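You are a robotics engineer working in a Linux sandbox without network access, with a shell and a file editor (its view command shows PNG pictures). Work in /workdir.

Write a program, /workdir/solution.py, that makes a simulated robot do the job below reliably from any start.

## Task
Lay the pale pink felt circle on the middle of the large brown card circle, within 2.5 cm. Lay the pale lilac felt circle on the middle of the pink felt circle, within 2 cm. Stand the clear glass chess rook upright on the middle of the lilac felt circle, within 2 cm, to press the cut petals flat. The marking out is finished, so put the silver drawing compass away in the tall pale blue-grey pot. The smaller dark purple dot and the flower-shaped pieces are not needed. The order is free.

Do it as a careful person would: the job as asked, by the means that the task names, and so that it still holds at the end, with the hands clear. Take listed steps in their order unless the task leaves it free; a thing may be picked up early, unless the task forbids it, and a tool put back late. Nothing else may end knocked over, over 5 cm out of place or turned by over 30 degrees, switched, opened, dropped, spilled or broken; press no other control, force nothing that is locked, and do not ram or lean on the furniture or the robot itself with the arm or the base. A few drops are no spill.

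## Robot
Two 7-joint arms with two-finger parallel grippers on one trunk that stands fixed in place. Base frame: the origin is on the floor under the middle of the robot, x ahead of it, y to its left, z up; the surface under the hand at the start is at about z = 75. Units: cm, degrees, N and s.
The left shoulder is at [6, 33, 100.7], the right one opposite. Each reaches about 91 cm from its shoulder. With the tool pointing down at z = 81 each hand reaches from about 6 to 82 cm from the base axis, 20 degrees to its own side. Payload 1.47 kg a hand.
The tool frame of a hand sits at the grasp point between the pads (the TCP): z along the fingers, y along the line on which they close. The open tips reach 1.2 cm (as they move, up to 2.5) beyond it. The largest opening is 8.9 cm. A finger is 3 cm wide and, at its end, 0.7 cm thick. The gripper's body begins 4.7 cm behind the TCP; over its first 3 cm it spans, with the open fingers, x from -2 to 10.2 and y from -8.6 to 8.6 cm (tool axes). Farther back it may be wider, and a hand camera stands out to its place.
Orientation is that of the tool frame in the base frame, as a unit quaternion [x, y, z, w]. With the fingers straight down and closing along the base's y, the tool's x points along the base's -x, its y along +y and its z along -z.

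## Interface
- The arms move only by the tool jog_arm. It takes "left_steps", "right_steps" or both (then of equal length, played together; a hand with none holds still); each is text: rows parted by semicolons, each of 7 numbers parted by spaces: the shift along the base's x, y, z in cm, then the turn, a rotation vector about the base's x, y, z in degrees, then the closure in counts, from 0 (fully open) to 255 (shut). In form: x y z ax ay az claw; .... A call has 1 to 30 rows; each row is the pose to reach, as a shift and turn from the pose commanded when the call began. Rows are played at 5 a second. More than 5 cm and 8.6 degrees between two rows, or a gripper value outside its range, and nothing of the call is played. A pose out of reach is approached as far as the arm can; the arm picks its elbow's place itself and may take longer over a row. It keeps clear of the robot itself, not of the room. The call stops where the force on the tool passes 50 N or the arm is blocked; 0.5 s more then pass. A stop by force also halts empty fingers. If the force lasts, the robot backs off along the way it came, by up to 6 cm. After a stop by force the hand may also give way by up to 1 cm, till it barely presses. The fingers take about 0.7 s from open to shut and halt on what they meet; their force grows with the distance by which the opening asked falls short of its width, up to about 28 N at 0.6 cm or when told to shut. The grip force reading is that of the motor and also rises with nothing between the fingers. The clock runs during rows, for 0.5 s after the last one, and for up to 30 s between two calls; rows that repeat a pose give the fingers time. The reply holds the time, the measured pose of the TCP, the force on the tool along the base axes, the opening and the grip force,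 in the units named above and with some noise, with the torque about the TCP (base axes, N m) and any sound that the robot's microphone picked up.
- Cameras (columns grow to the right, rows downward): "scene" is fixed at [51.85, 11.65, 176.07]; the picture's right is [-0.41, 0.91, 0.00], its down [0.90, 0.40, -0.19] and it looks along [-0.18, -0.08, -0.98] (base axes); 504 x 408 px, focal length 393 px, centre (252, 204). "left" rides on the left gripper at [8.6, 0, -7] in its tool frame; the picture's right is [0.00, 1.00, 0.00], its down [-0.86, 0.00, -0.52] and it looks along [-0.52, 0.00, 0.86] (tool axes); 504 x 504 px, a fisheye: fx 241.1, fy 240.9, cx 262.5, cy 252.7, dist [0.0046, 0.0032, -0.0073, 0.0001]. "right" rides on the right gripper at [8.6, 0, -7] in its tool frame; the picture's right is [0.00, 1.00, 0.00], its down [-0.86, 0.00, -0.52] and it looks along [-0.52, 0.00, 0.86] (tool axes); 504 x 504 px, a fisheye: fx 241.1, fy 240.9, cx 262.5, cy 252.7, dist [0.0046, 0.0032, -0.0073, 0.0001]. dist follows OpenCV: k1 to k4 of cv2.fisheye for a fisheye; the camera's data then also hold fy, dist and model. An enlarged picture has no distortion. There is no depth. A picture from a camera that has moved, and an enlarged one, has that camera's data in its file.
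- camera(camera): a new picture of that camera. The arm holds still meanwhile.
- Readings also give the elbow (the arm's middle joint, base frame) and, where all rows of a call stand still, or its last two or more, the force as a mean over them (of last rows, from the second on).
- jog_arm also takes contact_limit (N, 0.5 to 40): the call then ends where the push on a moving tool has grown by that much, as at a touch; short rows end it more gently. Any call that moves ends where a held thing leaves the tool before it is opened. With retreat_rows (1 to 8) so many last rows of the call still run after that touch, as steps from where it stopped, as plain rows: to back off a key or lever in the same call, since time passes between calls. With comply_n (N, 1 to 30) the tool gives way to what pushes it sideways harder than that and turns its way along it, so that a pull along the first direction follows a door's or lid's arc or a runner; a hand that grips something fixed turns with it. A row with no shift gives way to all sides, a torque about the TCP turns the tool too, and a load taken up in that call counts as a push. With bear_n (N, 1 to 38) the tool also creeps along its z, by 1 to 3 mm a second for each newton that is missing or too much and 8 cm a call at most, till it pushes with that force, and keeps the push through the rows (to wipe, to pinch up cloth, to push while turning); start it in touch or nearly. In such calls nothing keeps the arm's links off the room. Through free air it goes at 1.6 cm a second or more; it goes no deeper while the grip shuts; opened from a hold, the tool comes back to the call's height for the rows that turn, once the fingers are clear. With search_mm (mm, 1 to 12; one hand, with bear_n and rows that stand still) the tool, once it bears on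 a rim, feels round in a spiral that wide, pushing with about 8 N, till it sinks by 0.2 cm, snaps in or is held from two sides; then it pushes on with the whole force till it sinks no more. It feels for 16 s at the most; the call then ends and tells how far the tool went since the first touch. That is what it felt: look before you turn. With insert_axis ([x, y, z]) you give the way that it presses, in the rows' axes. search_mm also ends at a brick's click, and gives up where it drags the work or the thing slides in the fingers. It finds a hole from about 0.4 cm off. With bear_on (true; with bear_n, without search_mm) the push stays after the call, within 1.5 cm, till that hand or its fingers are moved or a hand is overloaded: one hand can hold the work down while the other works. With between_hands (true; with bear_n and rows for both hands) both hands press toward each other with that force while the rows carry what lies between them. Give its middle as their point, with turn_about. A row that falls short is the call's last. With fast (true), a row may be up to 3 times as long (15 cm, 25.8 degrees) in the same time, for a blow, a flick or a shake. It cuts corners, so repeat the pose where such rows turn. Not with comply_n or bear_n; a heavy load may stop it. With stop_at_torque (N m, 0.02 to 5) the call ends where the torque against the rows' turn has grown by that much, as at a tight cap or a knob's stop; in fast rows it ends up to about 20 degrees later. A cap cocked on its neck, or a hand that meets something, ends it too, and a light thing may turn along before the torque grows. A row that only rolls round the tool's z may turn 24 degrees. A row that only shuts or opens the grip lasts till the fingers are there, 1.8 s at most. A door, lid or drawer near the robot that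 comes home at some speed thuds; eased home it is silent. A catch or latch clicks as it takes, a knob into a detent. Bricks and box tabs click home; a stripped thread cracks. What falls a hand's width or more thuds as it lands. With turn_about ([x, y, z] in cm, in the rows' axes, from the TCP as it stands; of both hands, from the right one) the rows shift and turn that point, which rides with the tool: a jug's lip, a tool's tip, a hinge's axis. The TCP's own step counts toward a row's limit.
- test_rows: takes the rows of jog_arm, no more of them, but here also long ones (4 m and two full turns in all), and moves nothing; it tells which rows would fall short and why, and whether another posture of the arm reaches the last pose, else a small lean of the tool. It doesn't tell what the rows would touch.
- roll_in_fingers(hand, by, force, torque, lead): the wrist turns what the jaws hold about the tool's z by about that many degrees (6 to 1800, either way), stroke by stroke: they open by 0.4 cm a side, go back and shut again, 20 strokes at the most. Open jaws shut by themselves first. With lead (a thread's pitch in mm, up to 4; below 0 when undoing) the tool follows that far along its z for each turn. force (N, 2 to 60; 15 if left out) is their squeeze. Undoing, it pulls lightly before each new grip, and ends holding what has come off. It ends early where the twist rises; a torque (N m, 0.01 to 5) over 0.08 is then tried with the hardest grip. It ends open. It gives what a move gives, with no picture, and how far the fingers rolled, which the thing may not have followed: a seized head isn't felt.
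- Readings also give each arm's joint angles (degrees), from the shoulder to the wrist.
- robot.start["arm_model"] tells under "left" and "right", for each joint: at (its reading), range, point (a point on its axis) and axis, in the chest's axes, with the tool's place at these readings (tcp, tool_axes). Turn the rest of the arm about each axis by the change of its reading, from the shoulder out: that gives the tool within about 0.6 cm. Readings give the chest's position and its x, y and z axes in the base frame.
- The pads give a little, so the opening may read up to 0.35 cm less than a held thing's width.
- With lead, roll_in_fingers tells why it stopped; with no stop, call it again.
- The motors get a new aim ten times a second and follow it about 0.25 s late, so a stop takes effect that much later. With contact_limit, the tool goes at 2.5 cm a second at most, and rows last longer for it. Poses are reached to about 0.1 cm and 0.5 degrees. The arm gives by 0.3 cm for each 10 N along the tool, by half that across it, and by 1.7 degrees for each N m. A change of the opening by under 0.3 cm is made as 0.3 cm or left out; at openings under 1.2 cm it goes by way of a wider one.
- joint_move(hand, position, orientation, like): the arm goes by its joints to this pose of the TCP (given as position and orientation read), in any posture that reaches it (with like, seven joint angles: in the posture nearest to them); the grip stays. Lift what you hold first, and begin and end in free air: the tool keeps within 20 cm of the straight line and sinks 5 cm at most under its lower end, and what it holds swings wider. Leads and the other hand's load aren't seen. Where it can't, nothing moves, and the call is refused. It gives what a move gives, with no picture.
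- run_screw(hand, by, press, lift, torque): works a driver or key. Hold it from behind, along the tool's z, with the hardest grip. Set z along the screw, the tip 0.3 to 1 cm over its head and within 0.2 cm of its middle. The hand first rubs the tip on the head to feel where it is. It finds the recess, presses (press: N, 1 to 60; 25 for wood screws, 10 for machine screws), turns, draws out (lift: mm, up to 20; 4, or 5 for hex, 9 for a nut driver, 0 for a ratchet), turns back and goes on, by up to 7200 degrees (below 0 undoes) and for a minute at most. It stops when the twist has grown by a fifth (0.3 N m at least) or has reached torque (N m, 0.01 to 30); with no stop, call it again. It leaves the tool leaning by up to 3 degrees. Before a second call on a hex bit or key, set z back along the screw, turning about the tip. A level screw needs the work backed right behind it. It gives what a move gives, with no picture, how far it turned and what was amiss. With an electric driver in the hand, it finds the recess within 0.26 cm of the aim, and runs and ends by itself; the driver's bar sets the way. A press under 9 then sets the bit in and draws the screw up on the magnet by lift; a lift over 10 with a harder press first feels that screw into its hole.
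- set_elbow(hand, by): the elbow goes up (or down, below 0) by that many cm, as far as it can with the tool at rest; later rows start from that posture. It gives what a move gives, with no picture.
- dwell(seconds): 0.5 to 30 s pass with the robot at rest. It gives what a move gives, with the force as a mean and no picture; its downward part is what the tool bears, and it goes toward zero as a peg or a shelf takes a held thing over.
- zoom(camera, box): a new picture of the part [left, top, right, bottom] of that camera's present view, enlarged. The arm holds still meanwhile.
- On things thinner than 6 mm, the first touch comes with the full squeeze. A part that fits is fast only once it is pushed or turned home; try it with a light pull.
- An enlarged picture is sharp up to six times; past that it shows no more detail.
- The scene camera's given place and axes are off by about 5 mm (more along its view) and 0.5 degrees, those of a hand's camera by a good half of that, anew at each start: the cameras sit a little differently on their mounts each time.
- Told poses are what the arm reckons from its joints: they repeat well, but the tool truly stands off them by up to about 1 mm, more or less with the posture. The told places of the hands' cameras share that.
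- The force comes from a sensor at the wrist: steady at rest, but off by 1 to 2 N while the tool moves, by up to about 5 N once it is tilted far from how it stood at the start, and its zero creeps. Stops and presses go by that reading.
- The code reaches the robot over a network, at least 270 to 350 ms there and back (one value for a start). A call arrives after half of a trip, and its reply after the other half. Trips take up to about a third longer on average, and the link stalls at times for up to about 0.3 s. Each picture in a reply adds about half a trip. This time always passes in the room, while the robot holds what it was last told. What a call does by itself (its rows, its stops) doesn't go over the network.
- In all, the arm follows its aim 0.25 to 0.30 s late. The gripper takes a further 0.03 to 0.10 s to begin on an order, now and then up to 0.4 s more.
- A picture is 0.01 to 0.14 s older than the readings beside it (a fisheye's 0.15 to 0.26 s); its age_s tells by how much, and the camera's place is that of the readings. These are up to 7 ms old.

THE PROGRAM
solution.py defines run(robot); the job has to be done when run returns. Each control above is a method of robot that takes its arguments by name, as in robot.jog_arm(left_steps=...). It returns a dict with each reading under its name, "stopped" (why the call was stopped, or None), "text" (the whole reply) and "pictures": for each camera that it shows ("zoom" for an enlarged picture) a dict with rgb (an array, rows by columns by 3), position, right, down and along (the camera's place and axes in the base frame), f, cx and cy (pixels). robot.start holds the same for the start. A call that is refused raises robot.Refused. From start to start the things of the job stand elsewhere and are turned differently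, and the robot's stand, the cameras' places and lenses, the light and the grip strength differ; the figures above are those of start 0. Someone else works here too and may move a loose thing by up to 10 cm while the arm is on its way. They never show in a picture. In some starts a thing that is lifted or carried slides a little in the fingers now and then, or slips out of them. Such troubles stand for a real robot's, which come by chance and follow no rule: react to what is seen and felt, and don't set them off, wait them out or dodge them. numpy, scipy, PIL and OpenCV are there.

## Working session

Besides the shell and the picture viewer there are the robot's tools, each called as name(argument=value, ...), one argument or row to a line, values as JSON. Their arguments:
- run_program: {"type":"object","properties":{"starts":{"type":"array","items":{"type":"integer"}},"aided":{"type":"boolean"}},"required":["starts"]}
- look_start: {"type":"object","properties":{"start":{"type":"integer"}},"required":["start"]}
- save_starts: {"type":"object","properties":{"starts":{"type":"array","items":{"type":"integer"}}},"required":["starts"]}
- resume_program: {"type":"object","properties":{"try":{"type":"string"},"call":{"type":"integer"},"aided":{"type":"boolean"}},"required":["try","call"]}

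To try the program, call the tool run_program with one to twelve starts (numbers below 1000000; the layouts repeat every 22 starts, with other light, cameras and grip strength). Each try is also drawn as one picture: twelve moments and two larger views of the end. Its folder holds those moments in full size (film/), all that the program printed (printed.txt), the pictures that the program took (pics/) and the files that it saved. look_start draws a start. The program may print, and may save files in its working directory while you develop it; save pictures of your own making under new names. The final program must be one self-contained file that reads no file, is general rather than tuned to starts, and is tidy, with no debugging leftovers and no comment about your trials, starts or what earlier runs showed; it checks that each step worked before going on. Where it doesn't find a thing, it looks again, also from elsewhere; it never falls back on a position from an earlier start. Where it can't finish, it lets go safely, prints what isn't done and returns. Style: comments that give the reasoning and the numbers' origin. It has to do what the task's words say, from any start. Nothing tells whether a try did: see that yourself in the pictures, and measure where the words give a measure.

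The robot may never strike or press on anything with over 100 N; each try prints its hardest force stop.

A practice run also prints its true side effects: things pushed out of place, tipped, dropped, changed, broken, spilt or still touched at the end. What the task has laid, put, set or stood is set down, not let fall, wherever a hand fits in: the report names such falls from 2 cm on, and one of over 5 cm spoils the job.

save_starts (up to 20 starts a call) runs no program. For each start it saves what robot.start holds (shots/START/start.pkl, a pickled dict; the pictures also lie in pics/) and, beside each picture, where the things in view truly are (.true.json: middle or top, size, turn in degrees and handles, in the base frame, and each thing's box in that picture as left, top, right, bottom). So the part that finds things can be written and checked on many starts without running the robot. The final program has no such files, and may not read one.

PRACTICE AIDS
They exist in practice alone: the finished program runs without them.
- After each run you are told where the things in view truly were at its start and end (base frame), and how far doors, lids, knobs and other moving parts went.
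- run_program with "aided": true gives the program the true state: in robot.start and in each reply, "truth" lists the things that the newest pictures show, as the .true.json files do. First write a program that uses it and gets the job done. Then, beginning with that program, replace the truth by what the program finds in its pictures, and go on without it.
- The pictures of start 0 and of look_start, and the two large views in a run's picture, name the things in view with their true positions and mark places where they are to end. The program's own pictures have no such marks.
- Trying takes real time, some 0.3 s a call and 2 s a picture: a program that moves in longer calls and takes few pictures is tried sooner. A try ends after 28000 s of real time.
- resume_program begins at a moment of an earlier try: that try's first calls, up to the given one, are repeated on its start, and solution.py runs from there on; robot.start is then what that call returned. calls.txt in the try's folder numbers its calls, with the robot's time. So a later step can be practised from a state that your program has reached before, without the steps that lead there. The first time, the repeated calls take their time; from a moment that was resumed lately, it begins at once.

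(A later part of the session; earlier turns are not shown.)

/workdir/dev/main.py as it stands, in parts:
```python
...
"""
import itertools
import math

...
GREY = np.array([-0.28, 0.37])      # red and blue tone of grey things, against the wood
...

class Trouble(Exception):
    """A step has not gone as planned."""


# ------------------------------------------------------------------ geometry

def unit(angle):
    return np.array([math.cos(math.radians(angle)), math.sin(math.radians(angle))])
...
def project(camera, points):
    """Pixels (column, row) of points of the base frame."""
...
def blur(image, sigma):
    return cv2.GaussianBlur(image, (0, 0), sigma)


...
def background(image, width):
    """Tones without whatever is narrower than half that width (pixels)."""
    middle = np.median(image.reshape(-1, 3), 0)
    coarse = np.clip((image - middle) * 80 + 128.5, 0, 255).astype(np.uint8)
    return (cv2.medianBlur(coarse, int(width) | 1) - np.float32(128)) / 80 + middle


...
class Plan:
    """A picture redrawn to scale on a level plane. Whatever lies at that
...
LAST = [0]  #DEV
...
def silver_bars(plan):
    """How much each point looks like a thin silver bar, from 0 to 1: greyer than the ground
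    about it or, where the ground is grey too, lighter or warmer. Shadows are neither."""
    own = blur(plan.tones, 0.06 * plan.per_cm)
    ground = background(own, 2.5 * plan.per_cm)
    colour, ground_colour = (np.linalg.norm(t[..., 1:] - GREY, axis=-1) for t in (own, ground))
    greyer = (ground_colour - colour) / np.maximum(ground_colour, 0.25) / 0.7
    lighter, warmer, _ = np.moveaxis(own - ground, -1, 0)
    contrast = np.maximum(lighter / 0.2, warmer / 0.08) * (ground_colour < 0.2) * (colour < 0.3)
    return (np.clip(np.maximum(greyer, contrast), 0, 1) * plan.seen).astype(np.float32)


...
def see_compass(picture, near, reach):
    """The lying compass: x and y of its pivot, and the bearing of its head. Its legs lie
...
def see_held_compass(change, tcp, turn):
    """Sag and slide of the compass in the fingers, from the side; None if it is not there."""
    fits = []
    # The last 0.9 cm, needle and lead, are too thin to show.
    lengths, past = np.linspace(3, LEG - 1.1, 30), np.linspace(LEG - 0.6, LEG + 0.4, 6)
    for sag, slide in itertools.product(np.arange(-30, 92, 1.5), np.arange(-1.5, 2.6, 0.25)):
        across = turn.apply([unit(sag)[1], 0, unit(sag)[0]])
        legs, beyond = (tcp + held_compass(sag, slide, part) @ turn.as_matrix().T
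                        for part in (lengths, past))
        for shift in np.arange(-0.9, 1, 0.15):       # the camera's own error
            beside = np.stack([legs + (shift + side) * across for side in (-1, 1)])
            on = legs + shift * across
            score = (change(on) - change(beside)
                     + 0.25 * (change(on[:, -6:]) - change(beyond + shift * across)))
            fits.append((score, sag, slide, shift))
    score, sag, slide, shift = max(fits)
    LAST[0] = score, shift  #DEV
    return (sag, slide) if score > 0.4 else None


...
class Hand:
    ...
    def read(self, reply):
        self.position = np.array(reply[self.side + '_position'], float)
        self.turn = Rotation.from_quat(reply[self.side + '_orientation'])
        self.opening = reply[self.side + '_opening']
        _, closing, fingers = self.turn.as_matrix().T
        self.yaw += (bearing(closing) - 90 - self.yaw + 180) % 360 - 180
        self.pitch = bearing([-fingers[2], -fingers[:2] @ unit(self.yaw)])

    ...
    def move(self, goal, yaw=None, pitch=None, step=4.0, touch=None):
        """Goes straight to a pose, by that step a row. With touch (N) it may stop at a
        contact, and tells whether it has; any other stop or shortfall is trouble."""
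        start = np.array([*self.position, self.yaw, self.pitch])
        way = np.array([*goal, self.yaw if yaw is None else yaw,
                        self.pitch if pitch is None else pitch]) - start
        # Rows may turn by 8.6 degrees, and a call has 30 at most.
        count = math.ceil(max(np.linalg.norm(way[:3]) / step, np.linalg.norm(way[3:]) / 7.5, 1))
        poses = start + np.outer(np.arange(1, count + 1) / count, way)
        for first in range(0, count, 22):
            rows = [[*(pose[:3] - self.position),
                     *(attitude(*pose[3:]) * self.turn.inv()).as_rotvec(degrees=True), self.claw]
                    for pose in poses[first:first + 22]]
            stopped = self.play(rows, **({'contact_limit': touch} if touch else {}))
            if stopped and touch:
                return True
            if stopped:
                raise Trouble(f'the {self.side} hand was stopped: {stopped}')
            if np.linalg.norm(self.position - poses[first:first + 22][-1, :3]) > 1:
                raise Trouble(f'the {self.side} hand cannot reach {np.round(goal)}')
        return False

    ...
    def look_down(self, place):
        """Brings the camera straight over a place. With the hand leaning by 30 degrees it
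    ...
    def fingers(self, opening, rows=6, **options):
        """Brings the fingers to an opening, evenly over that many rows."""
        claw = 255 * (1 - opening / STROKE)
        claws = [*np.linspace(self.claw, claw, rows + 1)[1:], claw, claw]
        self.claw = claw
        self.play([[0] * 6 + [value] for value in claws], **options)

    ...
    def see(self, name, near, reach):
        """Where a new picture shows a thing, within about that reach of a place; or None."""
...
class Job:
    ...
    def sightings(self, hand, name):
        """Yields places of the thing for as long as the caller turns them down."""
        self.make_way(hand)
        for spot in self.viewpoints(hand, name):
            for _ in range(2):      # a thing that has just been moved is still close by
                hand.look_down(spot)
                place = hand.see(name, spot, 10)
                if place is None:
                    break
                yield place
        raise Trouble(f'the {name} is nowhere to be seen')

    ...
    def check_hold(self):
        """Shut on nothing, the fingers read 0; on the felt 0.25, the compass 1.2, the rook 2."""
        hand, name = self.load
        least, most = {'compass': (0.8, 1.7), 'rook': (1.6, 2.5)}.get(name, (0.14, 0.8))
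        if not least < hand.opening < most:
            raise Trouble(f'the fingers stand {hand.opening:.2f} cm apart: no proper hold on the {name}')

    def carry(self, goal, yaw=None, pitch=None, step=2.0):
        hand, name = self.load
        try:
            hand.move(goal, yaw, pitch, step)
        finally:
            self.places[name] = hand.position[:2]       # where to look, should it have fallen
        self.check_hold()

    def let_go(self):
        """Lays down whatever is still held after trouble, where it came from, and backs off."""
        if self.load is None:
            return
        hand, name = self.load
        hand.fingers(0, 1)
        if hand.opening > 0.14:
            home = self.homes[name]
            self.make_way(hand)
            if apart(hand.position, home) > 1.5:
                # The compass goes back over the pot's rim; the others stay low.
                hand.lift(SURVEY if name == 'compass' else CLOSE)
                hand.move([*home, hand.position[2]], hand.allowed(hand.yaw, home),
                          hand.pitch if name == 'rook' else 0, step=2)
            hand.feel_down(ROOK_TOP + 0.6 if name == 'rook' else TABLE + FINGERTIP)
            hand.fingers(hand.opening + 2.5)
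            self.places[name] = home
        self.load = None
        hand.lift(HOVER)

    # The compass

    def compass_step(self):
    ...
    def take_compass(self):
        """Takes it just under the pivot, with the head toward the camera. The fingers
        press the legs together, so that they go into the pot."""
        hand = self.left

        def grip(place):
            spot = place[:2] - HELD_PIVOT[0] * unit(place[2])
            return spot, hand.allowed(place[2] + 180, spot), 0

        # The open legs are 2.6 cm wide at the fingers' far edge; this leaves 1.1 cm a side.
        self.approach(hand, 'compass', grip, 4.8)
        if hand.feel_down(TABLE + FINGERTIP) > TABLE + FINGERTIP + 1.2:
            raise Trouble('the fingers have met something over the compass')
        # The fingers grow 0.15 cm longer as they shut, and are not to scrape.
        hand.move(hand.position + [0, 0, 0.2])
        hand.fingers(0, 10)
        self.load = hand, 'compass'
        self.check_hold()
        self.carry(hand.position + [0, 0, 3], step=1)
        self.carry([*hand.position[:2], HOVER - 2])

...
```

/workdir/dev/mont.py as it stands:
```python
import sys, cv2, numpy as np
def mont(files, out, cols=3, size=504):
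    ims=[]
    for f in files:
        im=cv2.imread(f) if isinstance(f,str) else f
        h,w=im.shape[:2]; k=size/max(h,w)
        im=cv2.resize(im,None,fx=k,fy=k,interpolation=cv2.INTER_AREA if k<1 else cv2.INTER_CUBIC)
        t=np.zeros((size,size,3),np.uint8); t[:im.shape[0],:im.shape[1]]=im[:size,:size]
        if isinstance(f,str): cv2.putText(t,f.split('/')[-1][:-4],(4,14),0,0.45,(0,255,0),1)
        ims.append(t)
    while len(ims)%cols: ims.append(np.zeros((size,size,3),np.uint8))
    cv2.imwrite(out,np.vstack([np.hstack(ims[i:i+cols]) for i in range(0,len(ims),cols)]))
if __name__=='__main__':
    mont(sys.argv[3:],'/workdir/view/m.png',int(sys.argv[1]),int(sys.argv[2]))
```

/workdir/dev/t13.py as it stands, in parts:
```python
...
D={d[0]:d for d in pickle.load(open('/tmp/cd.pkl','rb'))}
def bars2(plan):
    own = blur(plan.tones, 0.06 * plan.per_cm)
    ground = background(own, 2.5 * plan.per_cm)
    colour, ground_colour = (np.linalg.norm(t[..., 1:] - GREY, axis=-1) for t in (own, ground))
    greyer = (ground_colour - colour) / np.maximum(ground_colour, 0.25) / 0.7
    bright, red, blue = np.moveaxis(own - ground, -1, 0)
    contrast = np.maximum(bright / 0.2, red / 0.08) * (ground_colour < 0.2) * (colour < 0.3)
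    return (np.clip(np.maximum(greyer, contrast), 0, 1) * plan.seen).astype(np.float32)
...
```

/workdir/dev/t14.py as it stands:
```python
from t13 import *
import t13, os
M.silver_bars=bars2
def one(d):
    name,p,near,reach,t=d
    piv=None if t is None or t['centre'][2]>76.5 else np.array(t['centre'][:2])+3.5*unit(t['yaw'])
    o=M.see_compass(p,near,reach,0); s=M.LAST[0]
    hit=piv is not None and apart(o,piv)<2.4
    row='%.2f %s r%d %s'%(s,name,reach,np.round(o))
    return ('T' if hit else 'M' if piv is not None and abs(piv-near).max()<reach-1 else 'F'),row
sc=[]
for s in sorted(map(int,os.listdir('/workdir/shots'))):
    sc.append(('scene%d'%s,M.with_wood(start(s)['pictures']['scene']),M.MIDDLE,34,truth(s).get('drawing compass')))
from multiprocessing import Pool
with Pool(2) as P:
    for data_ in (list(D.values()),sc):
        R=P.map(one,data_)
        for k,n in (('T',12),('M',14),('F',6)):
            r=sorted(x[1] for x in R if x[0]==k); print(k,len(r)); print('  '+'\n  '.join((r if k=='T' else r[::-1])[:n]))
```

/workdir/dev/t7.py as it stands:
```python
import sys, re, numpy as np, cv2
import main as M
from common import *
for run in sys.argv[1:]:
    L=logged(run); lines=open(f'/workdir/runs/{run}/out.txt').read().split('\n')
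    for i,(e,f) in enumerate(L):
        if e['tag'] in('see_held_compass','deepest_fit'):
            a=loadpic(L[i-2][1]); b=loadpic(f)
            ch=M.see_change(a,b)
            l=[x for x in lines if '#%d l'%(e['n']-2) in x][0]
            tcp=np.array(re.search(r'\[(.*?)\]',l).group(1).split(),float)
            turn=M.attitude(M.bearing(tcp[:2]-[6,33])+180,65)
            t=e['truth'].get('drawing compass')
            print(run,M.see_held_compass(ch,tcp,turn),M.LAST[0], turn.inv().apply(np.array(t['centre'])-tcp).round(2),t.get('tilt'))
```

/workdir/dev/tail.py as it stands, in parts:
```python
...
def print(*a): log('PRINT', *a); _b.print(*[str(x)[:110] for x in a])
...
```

View /workdir/view/m.png

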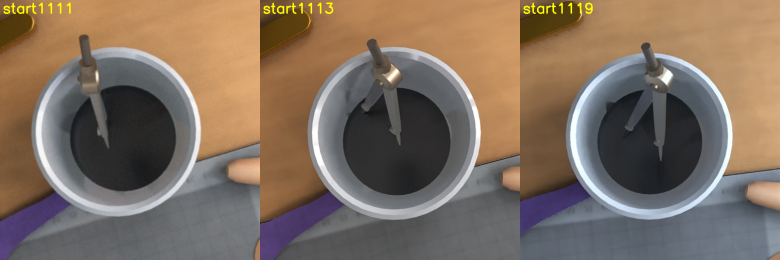

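```bash
cd /workdir/dev; rm /tmp/cd.pkl; cat > t19.py <<'E'
from t13 import *
def mk(lo,wd):
  def bars(plan):
    own = blur(plan.tones, 0.06 * plan.per_cm)
    ground = background(own, 2.5 * plan.per_cm)
    colour, ground_colour = (np.linalg.norm(t[..., 1:] - GREY, axis=-1) for t in (own, ground))
    greyer = (ground_colour - colour) / np.maximum(ground_colour, 0.25) / 0.7
    lighter, warmer, _ = np.moveaxis(own - ground, -1, 0)
    contrast = np.maximum(lighter / 0.2, warmer / 0.08) * (ground_colour < 0.2) * (colour < 0.3)
    return (np.clip(np.maximum(greyer, contrast), 0, 1) * plan.seen * np.clip((own[...,1]-lo)/wd,0,1)).astype(np.float32)
  return bars
TN='start5/65 start10/80 start5/105 start10/77 start5/53 start10/74 start1017/30 start1017/37 start1005/28 start12/32 start1106/84'.split()
FN='start5/171 start5/62 start5/167 start1106/98 start1106/102 start1106/105 start1106/133'.split()
def one(v):
    M.silver_bars=mk(*v); out=[]
    for n in TN+FN:
        name,p,near,reach,t=D[n]; M.see_compass(p,near,reach); out.append('%.2f'%M.LAST[0])
    return str(v)+' '+' '.join(out[:len(TN)])+' | '+' '.join(out[len(TN):])
from multiprocessing import Pool
with Pool(2) as P: print('\n'.join(P.map(one,[(-9,.05),(-.32,.05),(-.30,.04),(-.29,.03)])))
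E
OMP_NUM_THREADS=1 python3 t19.py
```

```text
(-9, 0.05) 0.46 0.50 0.50 0.51 0.53 0.53 0.61 0.63 0.76 0.83 0.48 | 0.46 0.38 0.47 0.51 0.50 0.52 0.42
(-0.32, 0.05) 0.52 0.57 0.57 0.56 0.61 0.59 0.61 0.65 0.75 0.83 0.45 | 0.30 0.30 0.31 0.42 0.36 0.40 0.35
(-0.3, 0.04) 0.51 0.56 0.55 0.55 0.59 0.60 0.62 0.66 0.74 0.82 0.43 | 0.24 0.26 0.24 0.41 0.30 0.26 0.35
(-0.29, 0.03) 0.50 0.56 0.54 0.55 0.58 0.59 0.62 0.66 0.74 0.82 0.43 | 0.23 0.26 0.24 0.41 0.29 0.26 0.36
```

```bash
cd /workdir/dev; python3 - <<'E'
s=open('main.py').read()
def rep(a,b):
    global s
    assert s.count(a)==1,(s.count(a),a)
    s=s.replace(a,b)
def between(a,b,new):
    global s
    i=s.index(a); j=s.index(b,i); s=s[:i]+new+s[j:]
rep('''    about it or, where the ground is grey too, lighter or warmer. Shadows are neither."""''',
'''    about it or, where the ground is grey too, lighter or warmer. Shadows are neither, and a
    strip of the mat is too cold: it has a red of -0.32, and the silver one of -0.22."""''')
rep('''    return (np.clip(np.maximum(greyer, contrast), 0, 1) * plan.seen).astype(np.float32)''',
'''    warm = np.clip((own[..., 1] + 0.31) / 0.05, 0, 1)
    return (np.clip(np.maximum(greyer, contrast), 0, 1) * warm * plan.seen).astype(np.float32)''')
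rep('''            fits.append((score, sag, slide, shift))
    score, sag, slide, shift = max(fits)
    LAST[0] = score, shift  #DEV
    return (sag, slide) if score > 0.4 else None''','''            # That error can mimic a small sag or slide, so no change at all is preferred.
            fits.append((score - 0.02 * min(abs(sag), 5) - 0.08 * min(abs(slide), 1), sag, slide))
    score, sag, slide = max(fits)
    LAST[0] = score  #DEV
    return (sag, slide) if score > 0.45 else None''')
rep('''class Trouble(Exception):
    """A step has not gone as planned."""
''','''class Trouble(Exception):
    """A step has not gone as planned."""


class OutOfReach(Trouble):
    """The arm has fallen short of a pose, without touching anything."""
''')
rep("raise Trouble(f'the {self.side} hand cannot reach","raise OutOfReach(f'the {self.side} hand cannot reach")
rep('''                hand.look_down(spot)
                place = hand.see(name, spot, 10)''','''                with contextlib.suppress(OutOfReach):       # nearly over it will do
                    hand.look_down(spot)
                place = hand.see(name, spot, 10)''')
rep("import itertools\n","import contextlib\nimport itertools\n")
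rep('''        self.opening = reply[self.side + '_opening']
''','''        self.opening = reply[self.side + '_opening']
        self.support = reply[self.side + '_wrist_force'][2]
''')
between("        # The fingers grow 0.15 cm longer as they shut","        self.carry(hand.position + [0, 0, 3], step=1)",'''        # The legs are only 0.5 cm high, and a finger may have landed on the edge of the mat,
        # so the hand feels down anew as the fingers come in. They grow 0.15 cm longer in all,
        # and are lifted by as much, not to drag a piece of felt along.
        for opening in (2.9, 2.0):
            hand.move(hand.position + [0, 0, 0.15])
            hand.fingers(opening, 4)
            hand.move(hand.position - [0, 0, 1], step=0.1, touch=2)
        hand.move(hand.position + [0, 0, 0.12])
        support = hand.support
        hand.fingers(0, 6)
        self.load = hand, 'compass'
        self.check_hold()
        if hand.support > support + 3:
            raise Trouble('the fingers have ridden up on the compass')
''')
rep('''            self.places[name] = home
        self.load = None
''','''            self.places[name] = home
        else:
            # Shut on nothing, they may still rest on the thing, and be stopped as they leave it.
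            hand.move(hand.position + [0, 0, 2], step=1, touch=10)
        self.load = None
''')
open('main.py','w').write(s)
E
python3 t7.py 012_start14 012_start2 013_start20 013_start21 013_start4 016_start1005 016_start1009 016_start1017 016_start7 018_start12 019_start1106 019_start1111 019_start1113 019_start1119 | sed 's/np.float[0-9]*//g; s/\([0-9]\.[0-9][0-9]\)[0-9]*/\1/g'; sed -i 's/^M.silver_bars=bars2//; s/o=M.see_compass(p,near,reach,0); s=M.LAST\[0\]/o=M.see_compass(p,near,reach); s=M.LAST[0]; o=np.zeros(3) if o is None else o/' t14.py; OMP_NUM_THREADS=1 python3 t14.py | paste -s -d' ' | fold -w 200
```

```text
012_start14 ((0.0), (0.25)) 0.90 [-2.73 -0.96  2.2 ] 66
012_start2 ((-1.5), (0.0)) 0.85 [-3.18 -1.3   2.18] 66
013_start20 ((0.0), (0.25)) 1.00 [-2.86 -1.13  2.14] 65
013_start21 ((0.0), (0.0)) 1.03 [-2.82 -1.18  2.23] 66
013_start4 ((0.0), (0.25)) 0.89 [-3.1  -1.04  2.11] 65
016_start1005 ((-1.5), (0.75)) 0.94 [-2.76 -1.03  2.12] 66
016_start1009 ((0.0), (0.75)) 0.96 [-2.57 -0.93  2.3 ] 66
016_start1017 ((6.0), (0.0)) 0.86 [-2.43 -0.93  2.35] 71
016_start7 ((0.0), (0.0)) 0.97 [-2.33 -0.93  2.09] 65
018_start12 ((-1.5), (0.75)) 0.91 [-3.03 -1.03  2.25] 66
019_start1106 None 0.38 [-2.55 -1.72  2.59] 67
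019_start1111 ((-1.5), (0.0)) 0.65 [-2.53 -0.89  2.15] 65
019_start1113 ((0.0), (0.5)) 0.86 [-3.05 -1.13  2.22] 66
019_start1119 ((0.0), (0.5)) 0.98 [-2.86 -1.3   2.15] 66
T 64   0.51 start5/65 r10 [ 42.  10. 247.]   0.53 start20/36 r3 [ 33. -19. 118.]   0.56 start10/77 r10 [ 45.  -5. 274.]   0.56 start5/105 r10 [ 43.  11. 250.]   0.57 start10/80 r10 [ 45.  -5. 273.]   
0.58 start1119/28 r10 [39. -3. 18.]   0.58 start5/102 r10 [ 42.  10. 248.]   0.59 start5/56 r10 [ 42.  10. 248.]   0.60 start10/74 r10 [ 45.  -5. 273.]   0.60 start5/196 r10 [ 42.  10. 248.]   0.60 st
art5/53 r10 [ 42.  10. 248.]   0.62 start1017/30 r10 [ 37.  -1. 300.] M 0    F 129   0.54 start1106/181 r10 [68. 12. 40.]   0.53 start1106/88 r3 [66. 11. 42.]   0.50 start7/153 r10 [ 50.  18. 281.]   
0.46 start7/159 r10 [ 50.  18. 281.]   0.46 start7/150 r10 [75. 27. 80.]   0.46 start7/116 r10 [ 50.  18. 280.] T 41   0.56 scene17 r34 [52.  2. 26.]   0.56 scene4 r34 [ 27.  -7. 112.]   0.57 scene100
9 r34 [39. -2. 22.]   0.58 scene10 r34 [ 31. -20. 286.]   0.59 scene1006 r34 [ 35.   3. 220.]   0.60 scene1005 r34 [45. -8. 43.]   0.60 scene1015 r34 [ 42.  -1. 294.]   0.61 scene1018 r34 [ 30.  -5. 1
57.]   0.61 scene18 r34 [ 47.  -1. 235.]   0.61 scene19 r34 [39. -3. 22.]   0.62 scene1017 r34 [ 37.  -0. 300.]   0.62 scene21 r34 [ 26. -16. 130.] M 1   0.45 scene11 r34 [ 57.  -1. 253.] F 0   
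```

```bash
cd /workdir/dev; cat > t20.py <<'E'
from t13 import *
from mont import mont
ims=[]
for n,c in (('start20/36',(33,-22)),('start1119/28',(36,-3)),('start7/153',(49,21)),('start1106/102',(61.5,8))):
    _,p,near,reach,t=D[n]
    pl=M.Plan(p,np.array(c),3,4,75.5,14); own=blur(pl.tones,.8)
    px=M.project(p,np.dstack([pl.xy,np.full(pl.xy.shape[:2],75.5)])).astype(np.float32)
    b=bars2(pl)>.8; print(n,p['wood'].round(2),[np.percentile(own[b][:,k],[10,50,90]).round(2) for k in range(3)])
    ims+= [cv2.remap(p['rgb'][:,:,::-1].copy(),px,None,cv2.INTER_CUBIC)]+[cv2.cvtColor((b*255).astype(np.uint8),cv2.COLOR_GRAY2BGR) for b in (bars2(pl),silver_bars(pl))]
mont(ims,'/workdir/view/m.png',6,230)
E
python3 t20.py
```

```text
start20/36 [ 4.99  0.3  -0.41] [array([-1.31,  0.48,  0.59]), array([-0.3 , -0.27, -0.18]), array([0.29, 0.39, 0.41])]
start1119/28 [ 4.87  0.26 -0.34] [array([-0.56,  0.09,  0.42]), array([-0.26, -0.21, -0.03]), array([0.29, 0.37, 0.47])]
start7/153 [ 4.55  0.29 -0.35] [array([-0.68, -0.28,  0.24]), array([-0.33, -0.21, -0.13]), array([0.15, 0.25, 0.45])]
start1106/102 [ 5.    0.26 -0.38] [array([-0.31, -0.1 ,  0.21]), array([-0.32, -0.21, -0.09]), array([0.18, 0.32, 0.4 ])]
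```

View /workdir/view/m.png

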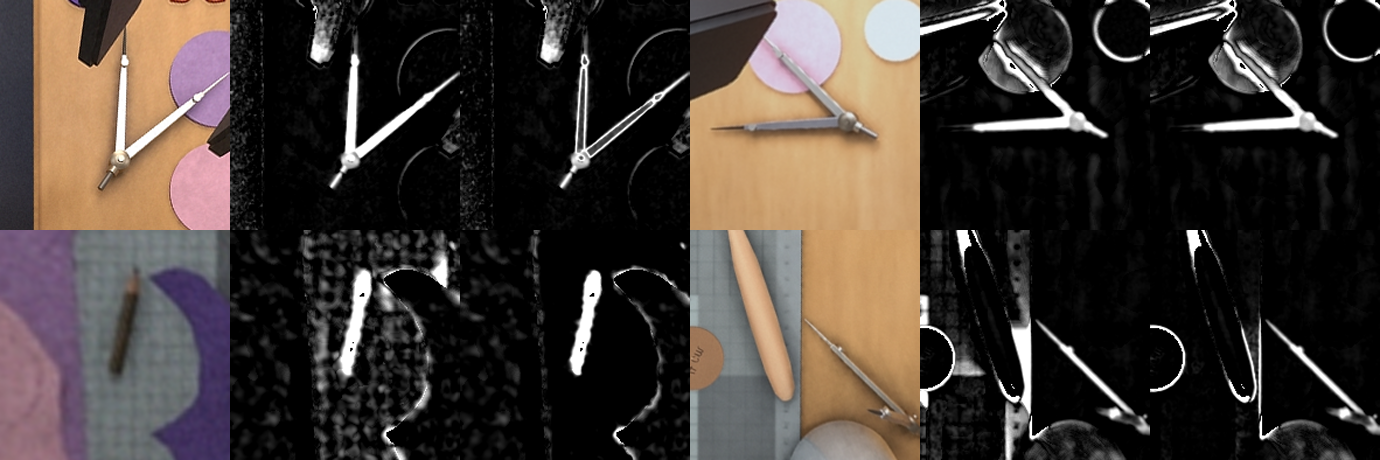

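```bash
cd /workdir; ls; ls dev; wc -l dev/main.py; sed -n 1,330p dev/main.py
```

```text
dev
pics
runs
shots
solution.py
start0
view
aided1.py
brief.py
build.py
common.py
final_v1.py
lib0.py
main.py
mont.py
moves.py
p0.py
t1.py
t10.py
t11.py
t12.py
t13.py
t14.py
t15.py
t16.py
t17.py
t18.py
t19.py
t2.py
t20.py
t3.py
t4.py
t5.py
t6.py
t7.py
t8.py
t9.py
tail.py
vision.py
x1.py
x2.py
x3.py
894 dev/main.py
"""Stacks two felt circles and a glass rook on a card circle, and puts a compass in its pot.

The left hand stows the compass first, since it may lie on the felt or the card. The right
hand then builds the stack. Both parts run as a loop: look what is still to do, do that one
step, look again. A thing that has slipped or been moved is so simply found and taken anew.
Units are cm, degrees and N, in the base frame.
"""
import contextlib
import itertools
import math

import cv2
import numpy as np
from scipy.ndimage import maximum_filter
from scipy.signal import fftconvolve
from scipy.spatial.transform import Rotation

# Measured sizes of the things.
TABLE = 75.0
CARD_RADIUS = 8.0
FELT_RADIUS = 3.0
POT_RIM, POT_FLOOR = 84.3, 75.6     # heights of the rim and of the inner floor
POT_OUTER, POT_INNER = 3.4, 2.85    # radii
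ROOK_TOP, ROOK_FOOT = 80.0, 75.6    # heights of the rings of the crown and the foot
LEG, HANDLE = 8.9, 2.0              # lengths on the compass, from its pivot
GREY = np.array([-0.28, 0.37])      # red and blue tone of grey things, against the wood

# The hand.
STROKE = 8.9                        # widest opening
FINGERTIP = 2.6                     # reach of the nearly shut fingers beyond the TCP
CAMERA = np.array([8.6, 0, -7])     # in the tool frame
CAMERA_REACH = 78                   # from the shoulder, looking down
UPRIGHT_REACH = 68                  # of the TCP from the shoulder, at the table
REACH_PER_DEGREE = 0.4              # what the hand gains by leaning outward
HELD_PIVOT = np.array([0.5, 0, 2.15])   # the held compass's pivot, in the tool frame

# Heights of the TCP.
SURVEY = 98                         # the camera is 30 cm over the table
HOVER = 91                          # the fingertips clear the pot and the glue gun
CLOSE = 84                          # they just clear the rook, and hide nothing under them

MIDDLE = np.array([46.0, 0.0])      # of the part of the table that the hands reach
# The stack from the bottom, and how far off the middle of the one below each layer may lie:
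# what the task allows, less 0.4 cm for the error of the measurement.
LAYERS = ('card', 'pink', 'lilac', 'rook')
LIMITS = {'pink': 2.1, 'lilac': 1.6, 'rook': 1.6}


class Trouble(Exception):
    """A step has not gone as planned."""


class OutOfReach(Trouble):
    """The arm has fallen short of a pose, without touching anything."""


# ------------------------------------------------------------------ geometry

def unit(angle):
    return np.array([math.cos(math.radians(angle)), math.sin(math.radians(angle))])


def bearing(vector):
    return math.degrees(math.atan2(vector[1], vector[0]))


def apart(a, b):
    """Distance between two places, seen from above."""
    return math.hypot(a[0] - b[0], a[1] - b[1])


def attitude(yaw, pitch=0):
    """The tool's orientation. At pitch 0 it points down, with its camera on the side
    opposite to the bearing yaw; a positive pitch swings the fingers to that side."""
    return Rotation.from_euler('ZY', [yaw, pitch], degrees=True) * Rotation.from_quat([0, 1, 0, 0])


def project(camera, points):
    """Pixels (column, row) of points of the base frame."""
    rays = np.asarray(points, float) - camera['position']
    x, y, z = rays @ camera['right'], rays @ camera['down'], rays @ camera['along']
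    if camera.get('model') == 'fisheye':
        off_axis = np.hypot(x, y) + 1e-9
        angle = np.arctan2(off_axis, z)
        scale = angle * np.polyval([*camera['dist'][::-1], 1], angle ** 2) / off_axis
    else:
        scale = 1 / np.maximum(z, 1e-3)
    return np.stack([camera['cx'] + camera['f'] * x * scale,
                     camera['cy'] + camera.get('fy', camera['f']) * y * scale], -1)


def held_compass(sag, slide, lengths):
    """Points on the two legs of the held compass, in the tool frame. The legs, 16 degrees
    apart, run along the tool's -x, unless they have sagged toward its z or slid outward."""
    cos, sin = unit(sag)
    lengths = np.asarray(lengths, float)[:, None]
    middle = HELD_PIVOT + (lengths + slide) * [-cos, 0, sin]
    return np.stack([middle + lengths * [0, side * 0.14, 0] for side in (-1, 1)])


def deepest_fit(sag, slide):
    """Pitch, and the TCP's place beyond the pot's axis and its height, that bring the points
    of the compass nearest to the foot of the pot's near wall, while the hand keeps clear.
    A corner of the fingers then dips into the mouth, the points have about 1.5 cm left
    to sink, and the compass comes to lean across the pot."""
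    legs = held_compass(sag, slide, np.linspace(0, LEG, 19))[0]
    # Lower edge and end of a finger as it stands when it has let go, and the gripper's body.
    edge = [(-1.5, 1.7, z) for z in np.linspace(-4.7, FINGERTIP, 19)]
    end = [(x, 1.7, FINGERTIP) for x in np.linspace(-1.5, 1.5, 9)]
    points = np.vstack([legs, edge, end, [(-2.2, 5, -4.7), (-2.2, 5, -12)]])
    room = np.where(np.arange(len(points)) < len(legs), POT_INNER - 0.1, POT_INNER - 0.4)
    beyond, height = np.meshgrid(np.arange(-6, 4, 0.1), np.arange(83, 97, 0.1))
    fits = []
    for pitch in range(0, 76, 2):
        x, y, z = attitude(180, pitch).apply(points).T
        x, z = x + beyond[..., None], z + height[..., None]
        clear = ((z > POT_RIM + 0.2) | (np.hypot(x, y) < room)).all(-1)
        cost = abs(x[..., len(legs) - 1] + POT_INNER) + abs(z[..., len(legs) - 1] - POT_FLOOR - 0.3)
        best = np.argmin(np.where(clear, cost, np.inf))
        fits.append((cost.flat[best], pitch, beyond.flat[best], height.flat[best]))
    return min(fits)[1:]


# -------------------------------------------------------------------- vision

def blur(image, sigma):
    return cv2.GaussianBlur(image, (0, 0), sigma)


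def tones(rgb):
    """Brightness, red against green and blue against green, as logarithms:
    exposure and colour cast then only add a constant to each."""
    red, green, blue = np.moveaxis(np.log(rgb.astype(np.float32) + 10), -1, 0)
    return np.stack([green, red - green, blue - green], -1)


def background(image, width):
    """Tones without whatever is narrower than half that width (pixels)."""
    middle = np.median(image.reshape(-1, 3), 0)
    coarse = np.clip((image - middle) * 80 + 128.5, 0, 255).astype(np.uint8)
    return (cv2.medianBlur(coarse, int(width) | 1) - np.float32(128)) / 80 + middle


def with_wood(picture):
    """Adds the tones of the orange table top, the reference for all other colours."""
    pixels = tones(picture['rgb'][::3, ::3]).reshape(-1, 3)
    bright, red, blue = pixels.T
    wood = pixels[(bright > 4.2) & (red > 0.12) & (blue < -0.26)]
    usual = np.float32([5.15, 0.26, -0.35])
    return dict(picture, wood=np.median(wood, 0) if len(wood) > 200 else usual)


class Plan:
    """A picture redrawn to scale on a level plane. Whatever lies at that
    height has its true shape and size there, from any point of view."""

    def __init__(self, picture, centre, reach, margin, height, per_cm):
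        half = int((reach + margin) * per_cm)
        steps = np.arange(-half, half + 1) / per_cm
        self.per_cm = per_cm
        self.xy = np.stack(np.meshgrid(centre[0] + steps, centre[1] + steps), -1)
        self.within = (abs(self.xy - centre[:2]) <= reach).all(-1)
        points = np.dstack([self.xy, np.full(self.xy.shape[:2], height)])
        pixels = project(picture, points).astype(np.float32)
        rgb = cv2.remap(picture['rgb'].astype(np.float32), pixels, None, cv2.INTER_CUBIC,
                        borderMode=cv2.BORDER_REPLICATE)
        self.tones = tones(rgb.clip(0, 255)) - picture['wood']
        rows, columns = picture['rgb'].shape[:2]
        rays = points - picture['position']
        rays /= np.linalg.norm(rays, axis=-1, keepdims=True)
        # Under 24 degrees to the plane, the view is too smeared.
        self.seen = ((pixels > 1) & (pixels < [columns - 2, rows - 2])).all(-1) & (rays[..., 2] < -0.4)
        if picture.get('model') == 'fisheye':
            # The lens ends 60 degrees off its axis; the gripper's body begins 34 under it.
            ahead = rays @ picture['along']
            self.seen &= (ahead > 0.5) & (rays @ picture['down'] < 0.68 * ahead)

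    def offsets(self, reach):
        half = int(reach * self.per_cm) + 2
        y, x = np.mgrid[-half:half + 1, -half:half + 1] / self.per_cm
        return x, y

    def around(self, values, inner, outer, turns=0):
        """Mean of the values over a ring about every point."""
        x, y = self.offsets(outer)
        radius = np.hypot(x, y)
        weight = (np.clip((radius - inner) * self.per_cm + 0.5, 0, 1)
                  * np.clip((outer - radius) * self.per_cm + 0.5, 0, 1))
        kernel = weight / weight.sum() * np.exp(-1j * turns * np.arctan2(y, x))
        return fftconvolve(values * self.seen, kernel, 'same').real

    def edges(self, width=1.4):
        """Direction of the edges finer than that width (pixels), as unit complex numbers of
        the doubled angle. The faint rings of glass so count as much as strong outlines."""
        smooth = blur(self.tones, 0.6)
        detail = (smooth - blur(smooth, width)) * np.float32([1, 1.5, 1.5])
        slope = cv2.Sobel(detail, -1, 1, 0) + 1j * cv2.Sobel(detail, -1, 0, 1)
        doubled = (slope ** 2).sum(-1)
        energy = blur((abs(slope) ** 2).sum(-1), 1)
        noise = 2 * np.median(energy[self.seen]) + 1e-6 if self.seen.any() else 1
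        return (blur(doubled.real, 1) + 1j * blur(doubled.imag, 1)) / (energy + noise)

    def roundness(self, edges, inner, outer):
        """How well edges run round every point: near 1 for a circle, 0 for lines and grids."""
        return self.around(edges, inner, outer, turns=2)

    def peak(self, score, least):
        """Place of the highest summit within reach, between the pixels; None if it is too low."""
        summits = score * (self.within & (score == maximum_filter(score, self.per_cm)))
        best = np.unravel_index(np.argmax(summits), score.shape)
        LAST[0] = summits[best]  #DEV
        if summits[best] < least:
            return None
        near = np.linalg.norm(self.xy - self.xy[best], axis=-1) < 0.8
        weight = np.maximum(score - 0.85 * score[best], 0) * near
        return (self.xy * weight[..., None]).sum((0, 1)) / weight.sum()


LAST = [0]  #DEV
def see_card(picture, near, reach):
    """Middle of the brown disc of 16 cm; no other has that size."""
    plan = Plan(picture, near, reach, CARD_RADIUS + 1, TABLE, 4)
    _, red, blue = np.moveaxis(blur(plan.tones, 1), -1, 0)
    brown = (abs(red) < 0.2) & (abs(blue - 0.12) < 0.15)
    edges = plan.edges(4)
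    # From close by, the error in the camera's height changes the size by 3 %.
    score = np.max([plan.roundness(edges, CARD_RADIUS * size - 0.2, CARD_RADIUS * size + 0.2)
                    for size in (0.97, 1, 1.03)], 0)
    return plan.peak(score * (plan.around(brown, 4, 7.5) > 0.5), 0.4)


def see_felt(picture, near, reach, lilac):
    """Middle of the pink or the lilac disc of 6 cm.

    Against the wood, (red, blue) is about (0, 0.47) for pink and (-0.06, 0.64) for lilac;
    purple has (0, 1.0), and the flowers have more red. Under the lamp, pink may burn out to
    white and lilac fade toward pink. So the two classes overlap, and of two discs in view
    the more violet one counts as the lilac. The white dot is too small, and the felt
    sheets go on beyond a disc's rim."""
    plan = Plan(picture, near, reach, 4.5, TABLE + 0.3, 6)
    bright, red, blue = np.moveaxis(blur(plan.tones, 1), -1, 0)
    white = np.percentile(tones(picture['rgb'])[..., 0], 99.9) - picture['wood'][0]
    burnt = (bright > white - 0.16) & (red < -0.13) & (blue > 0.25)
    tinted = (red + blue > 0.2) & (red < 0.13) & (blue > 0.28) & (blue < 0.82) & (bright > -0.65)
    violet = blue - 0.4 * red
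    if lilac:
        felt = np.where(burnt, 0.3, tinted * np.clip((violet - 0.42) / 0.13, 0, 1))
    else:
        felt = np.where(burnt, 1, tinted * np.clip((0.6 - violet) / 0.12, 0, 1))
    score = plan.around(felt, 1.2, FELT_RADIUS) - 2 * plan.around(felt, FELT_RADIUS + 0.4, 4.2)
    return plan.peak(score, 0.48)


def see_pot(picture, near, reach):
    """Middle of the pot's mouth: a pale grey ring round a dark floor."""
    plan = Plan(picture, near, reach, POT_OUTER + 1, POT_RIM, 7)
    bright = plan.tones[..., 0]
    grey = np.linalg.norm(plan.tones[..., 1:] - GREY, axis=-1) < 0.22
    rim = plan.around(grey & (bright > -0.5), POT_INNER + 0.1, POT_OUTER - 0.1)
    floor = plan.around(grey & (bright < -0.55), -1, POT_INNER - 0.2)
    ring = plan.roundness(plan.edges(), POT_INNER - 0.1, POT_OUTER + 0.1)
    return plan.peak(ring * rim * np.clip(floor / 0.2, 0, 1), 0.4)


def pot_is_filled(picture, pot):
    """Whether bright legs cross the dark floor of the pot, seen from straight above."""
    plan = Plan(picture, pot, POT_INNER, 0, POT_FLOOR, 15)
    floor = blur(plan.tones[..., 0], 1)[np.linalg.norm(plan.xy - pot, axis=-1) < POT_INNER - 0.4]
    LAST[0] = np.mean(floor > np.median(floor) + 0.3)  #DEV
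    return np.mean(floor > np.median(floor) + 0.3) > 0.025


def see_rook(picture, near, reach):
    """Axis of the upright rook. Of the glass only thin rings show: those of the crown and,
    fainter and 4.4 cm under them, that of the foot. Together they score 0.45 or more from
    close by, and 0.33 or more in a wide view. A button is as round as the crown, but the
    ground does not show through it; that is tried off the middle, where the lamp may glare."""
    crown = Plan(picture, near, reach, 2, ROOK_TOP, 22)
    foot = Plan(picture, near, reach, 2, ROOK_FOOT, 22)
    rings = np.cbrt(crown.roundness(crown.edges(), 0.68, 1.1).clip(0) ** 2
                    * foot.roundness(foot.edges(), 1.38, 1.54).clip(0))
    opaque = np.linalg.norm([crown.around(tone, 0.65, 0.85) - crown.around(tone, 1.3, 1.7)
                             for tone in np.moveaxis(crown.tones, -1, 0)], axis=0)
    return crown.peak(rings - 1.5 * (opaque - 0.2).clip(0), 0.38 if reach <= 5 else 0.31)


def silver_bars(plan):
    """How much each point looks like a thin silver bar, from 0 to 1: greyer than the ground
    about it or, where the ground is grey too, lighter or warmer. Shadows are neither, and a
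    strip of the mat is too cold: it has a red of -0.32, and the silver one of -0.22."""
    own = blur(plan.tones, 0.06 * plan.per_cm)
    ground = background(own, 2.5 * plan.per_cm)
    colour, ground_colour = (np.linalg.norm(t[..., 1:] - GREY, axis=-1) for t in (own, ground))
    greyer = (ground_colour - colour) / np.maximum(ground_colour, 0.25) / 0.7
    lighter, warmer, _ = np.moveaxis(own - ground, -1, 0)
    contrast = np.maximum(lighter / 0.2, warmer / 0.08) * (ground_colour < 0.2) * (colour < 0.3)
    warm = np.clip((own[..., 1] + 0.31) / 0.05, 0, 1)
    return (np.clip(np.maximum(greyer, contrast), 0, 1) * warm * plan.seen).astype(np.float32)


def compass_kernel(plan, heading, spread):
    """Takes the mean over the compass's outline, less the mean over a margin round it.
    Between the legs the margin counts fourfold, to tell them from a solid wedge."""
    x, y = plan.offsets(LEG + 1)
    outside = np.hypot(x, y) - 0.6      # the hub
    for angle, length, width in ((heading, HANDLE, 0.22),
                                 (heading + 180 - spread / 2, LEG, 0.33),
                                 (heading + 180 + spread / 2, LEG, 0.33)):
        cos, sin = unit(angle)
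        ahead = np.clip(x * cos + y * sin, 0, length)
        taper = 1 - 0.8 * (ahead / LEG) ** 2
        outside = np.minimum(outside, np.hypot(x - ahead * cos, y - ahead * sin) - width * taper)
    inside = np.clip(0.5 - outside * plan.per_cm, 0, 1)
    between = abs((np.degrees(np.arctan2(y, x)) - heading) % 360 - 180) < spread / 2
    margin = ((outside > 0.15) & (outside < 0.8)) * (1 + 3 * between)
    return (inside / inside.sum() - margin / margin.sum()).astype(np.float32)


def see_compass(picture, near, reach):
    """The lying compass: x and y of its pivot, and the bearing of its head. Its legs lie
    48 degrees apart, and 16 once the fingers have pressed them together."""
    headings, spreads = np.arange(0, 360, 5), (16, 26, 37, 48)
    for per_cm in (4, 10):      # coarsely, then finely about the best fit
        plan = Plan(picture, near, reach, LEG + 1.5, TABLE + 0.5, per_cm)
        bars = silver_bars(plan)
        fits = []
        for heading, spread in itertools.product(headings, spreads):
            score = cv2.matchTemplate(bars, compass_kernel(plan, heading, spread), cv2.TM_CCORR)
            _, top, _, corner = cv2.minMaxLoc(score)
            fits.append((top, heading, spread, *np.add(corner, (len(bars) - len(score)) // 2)))
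```

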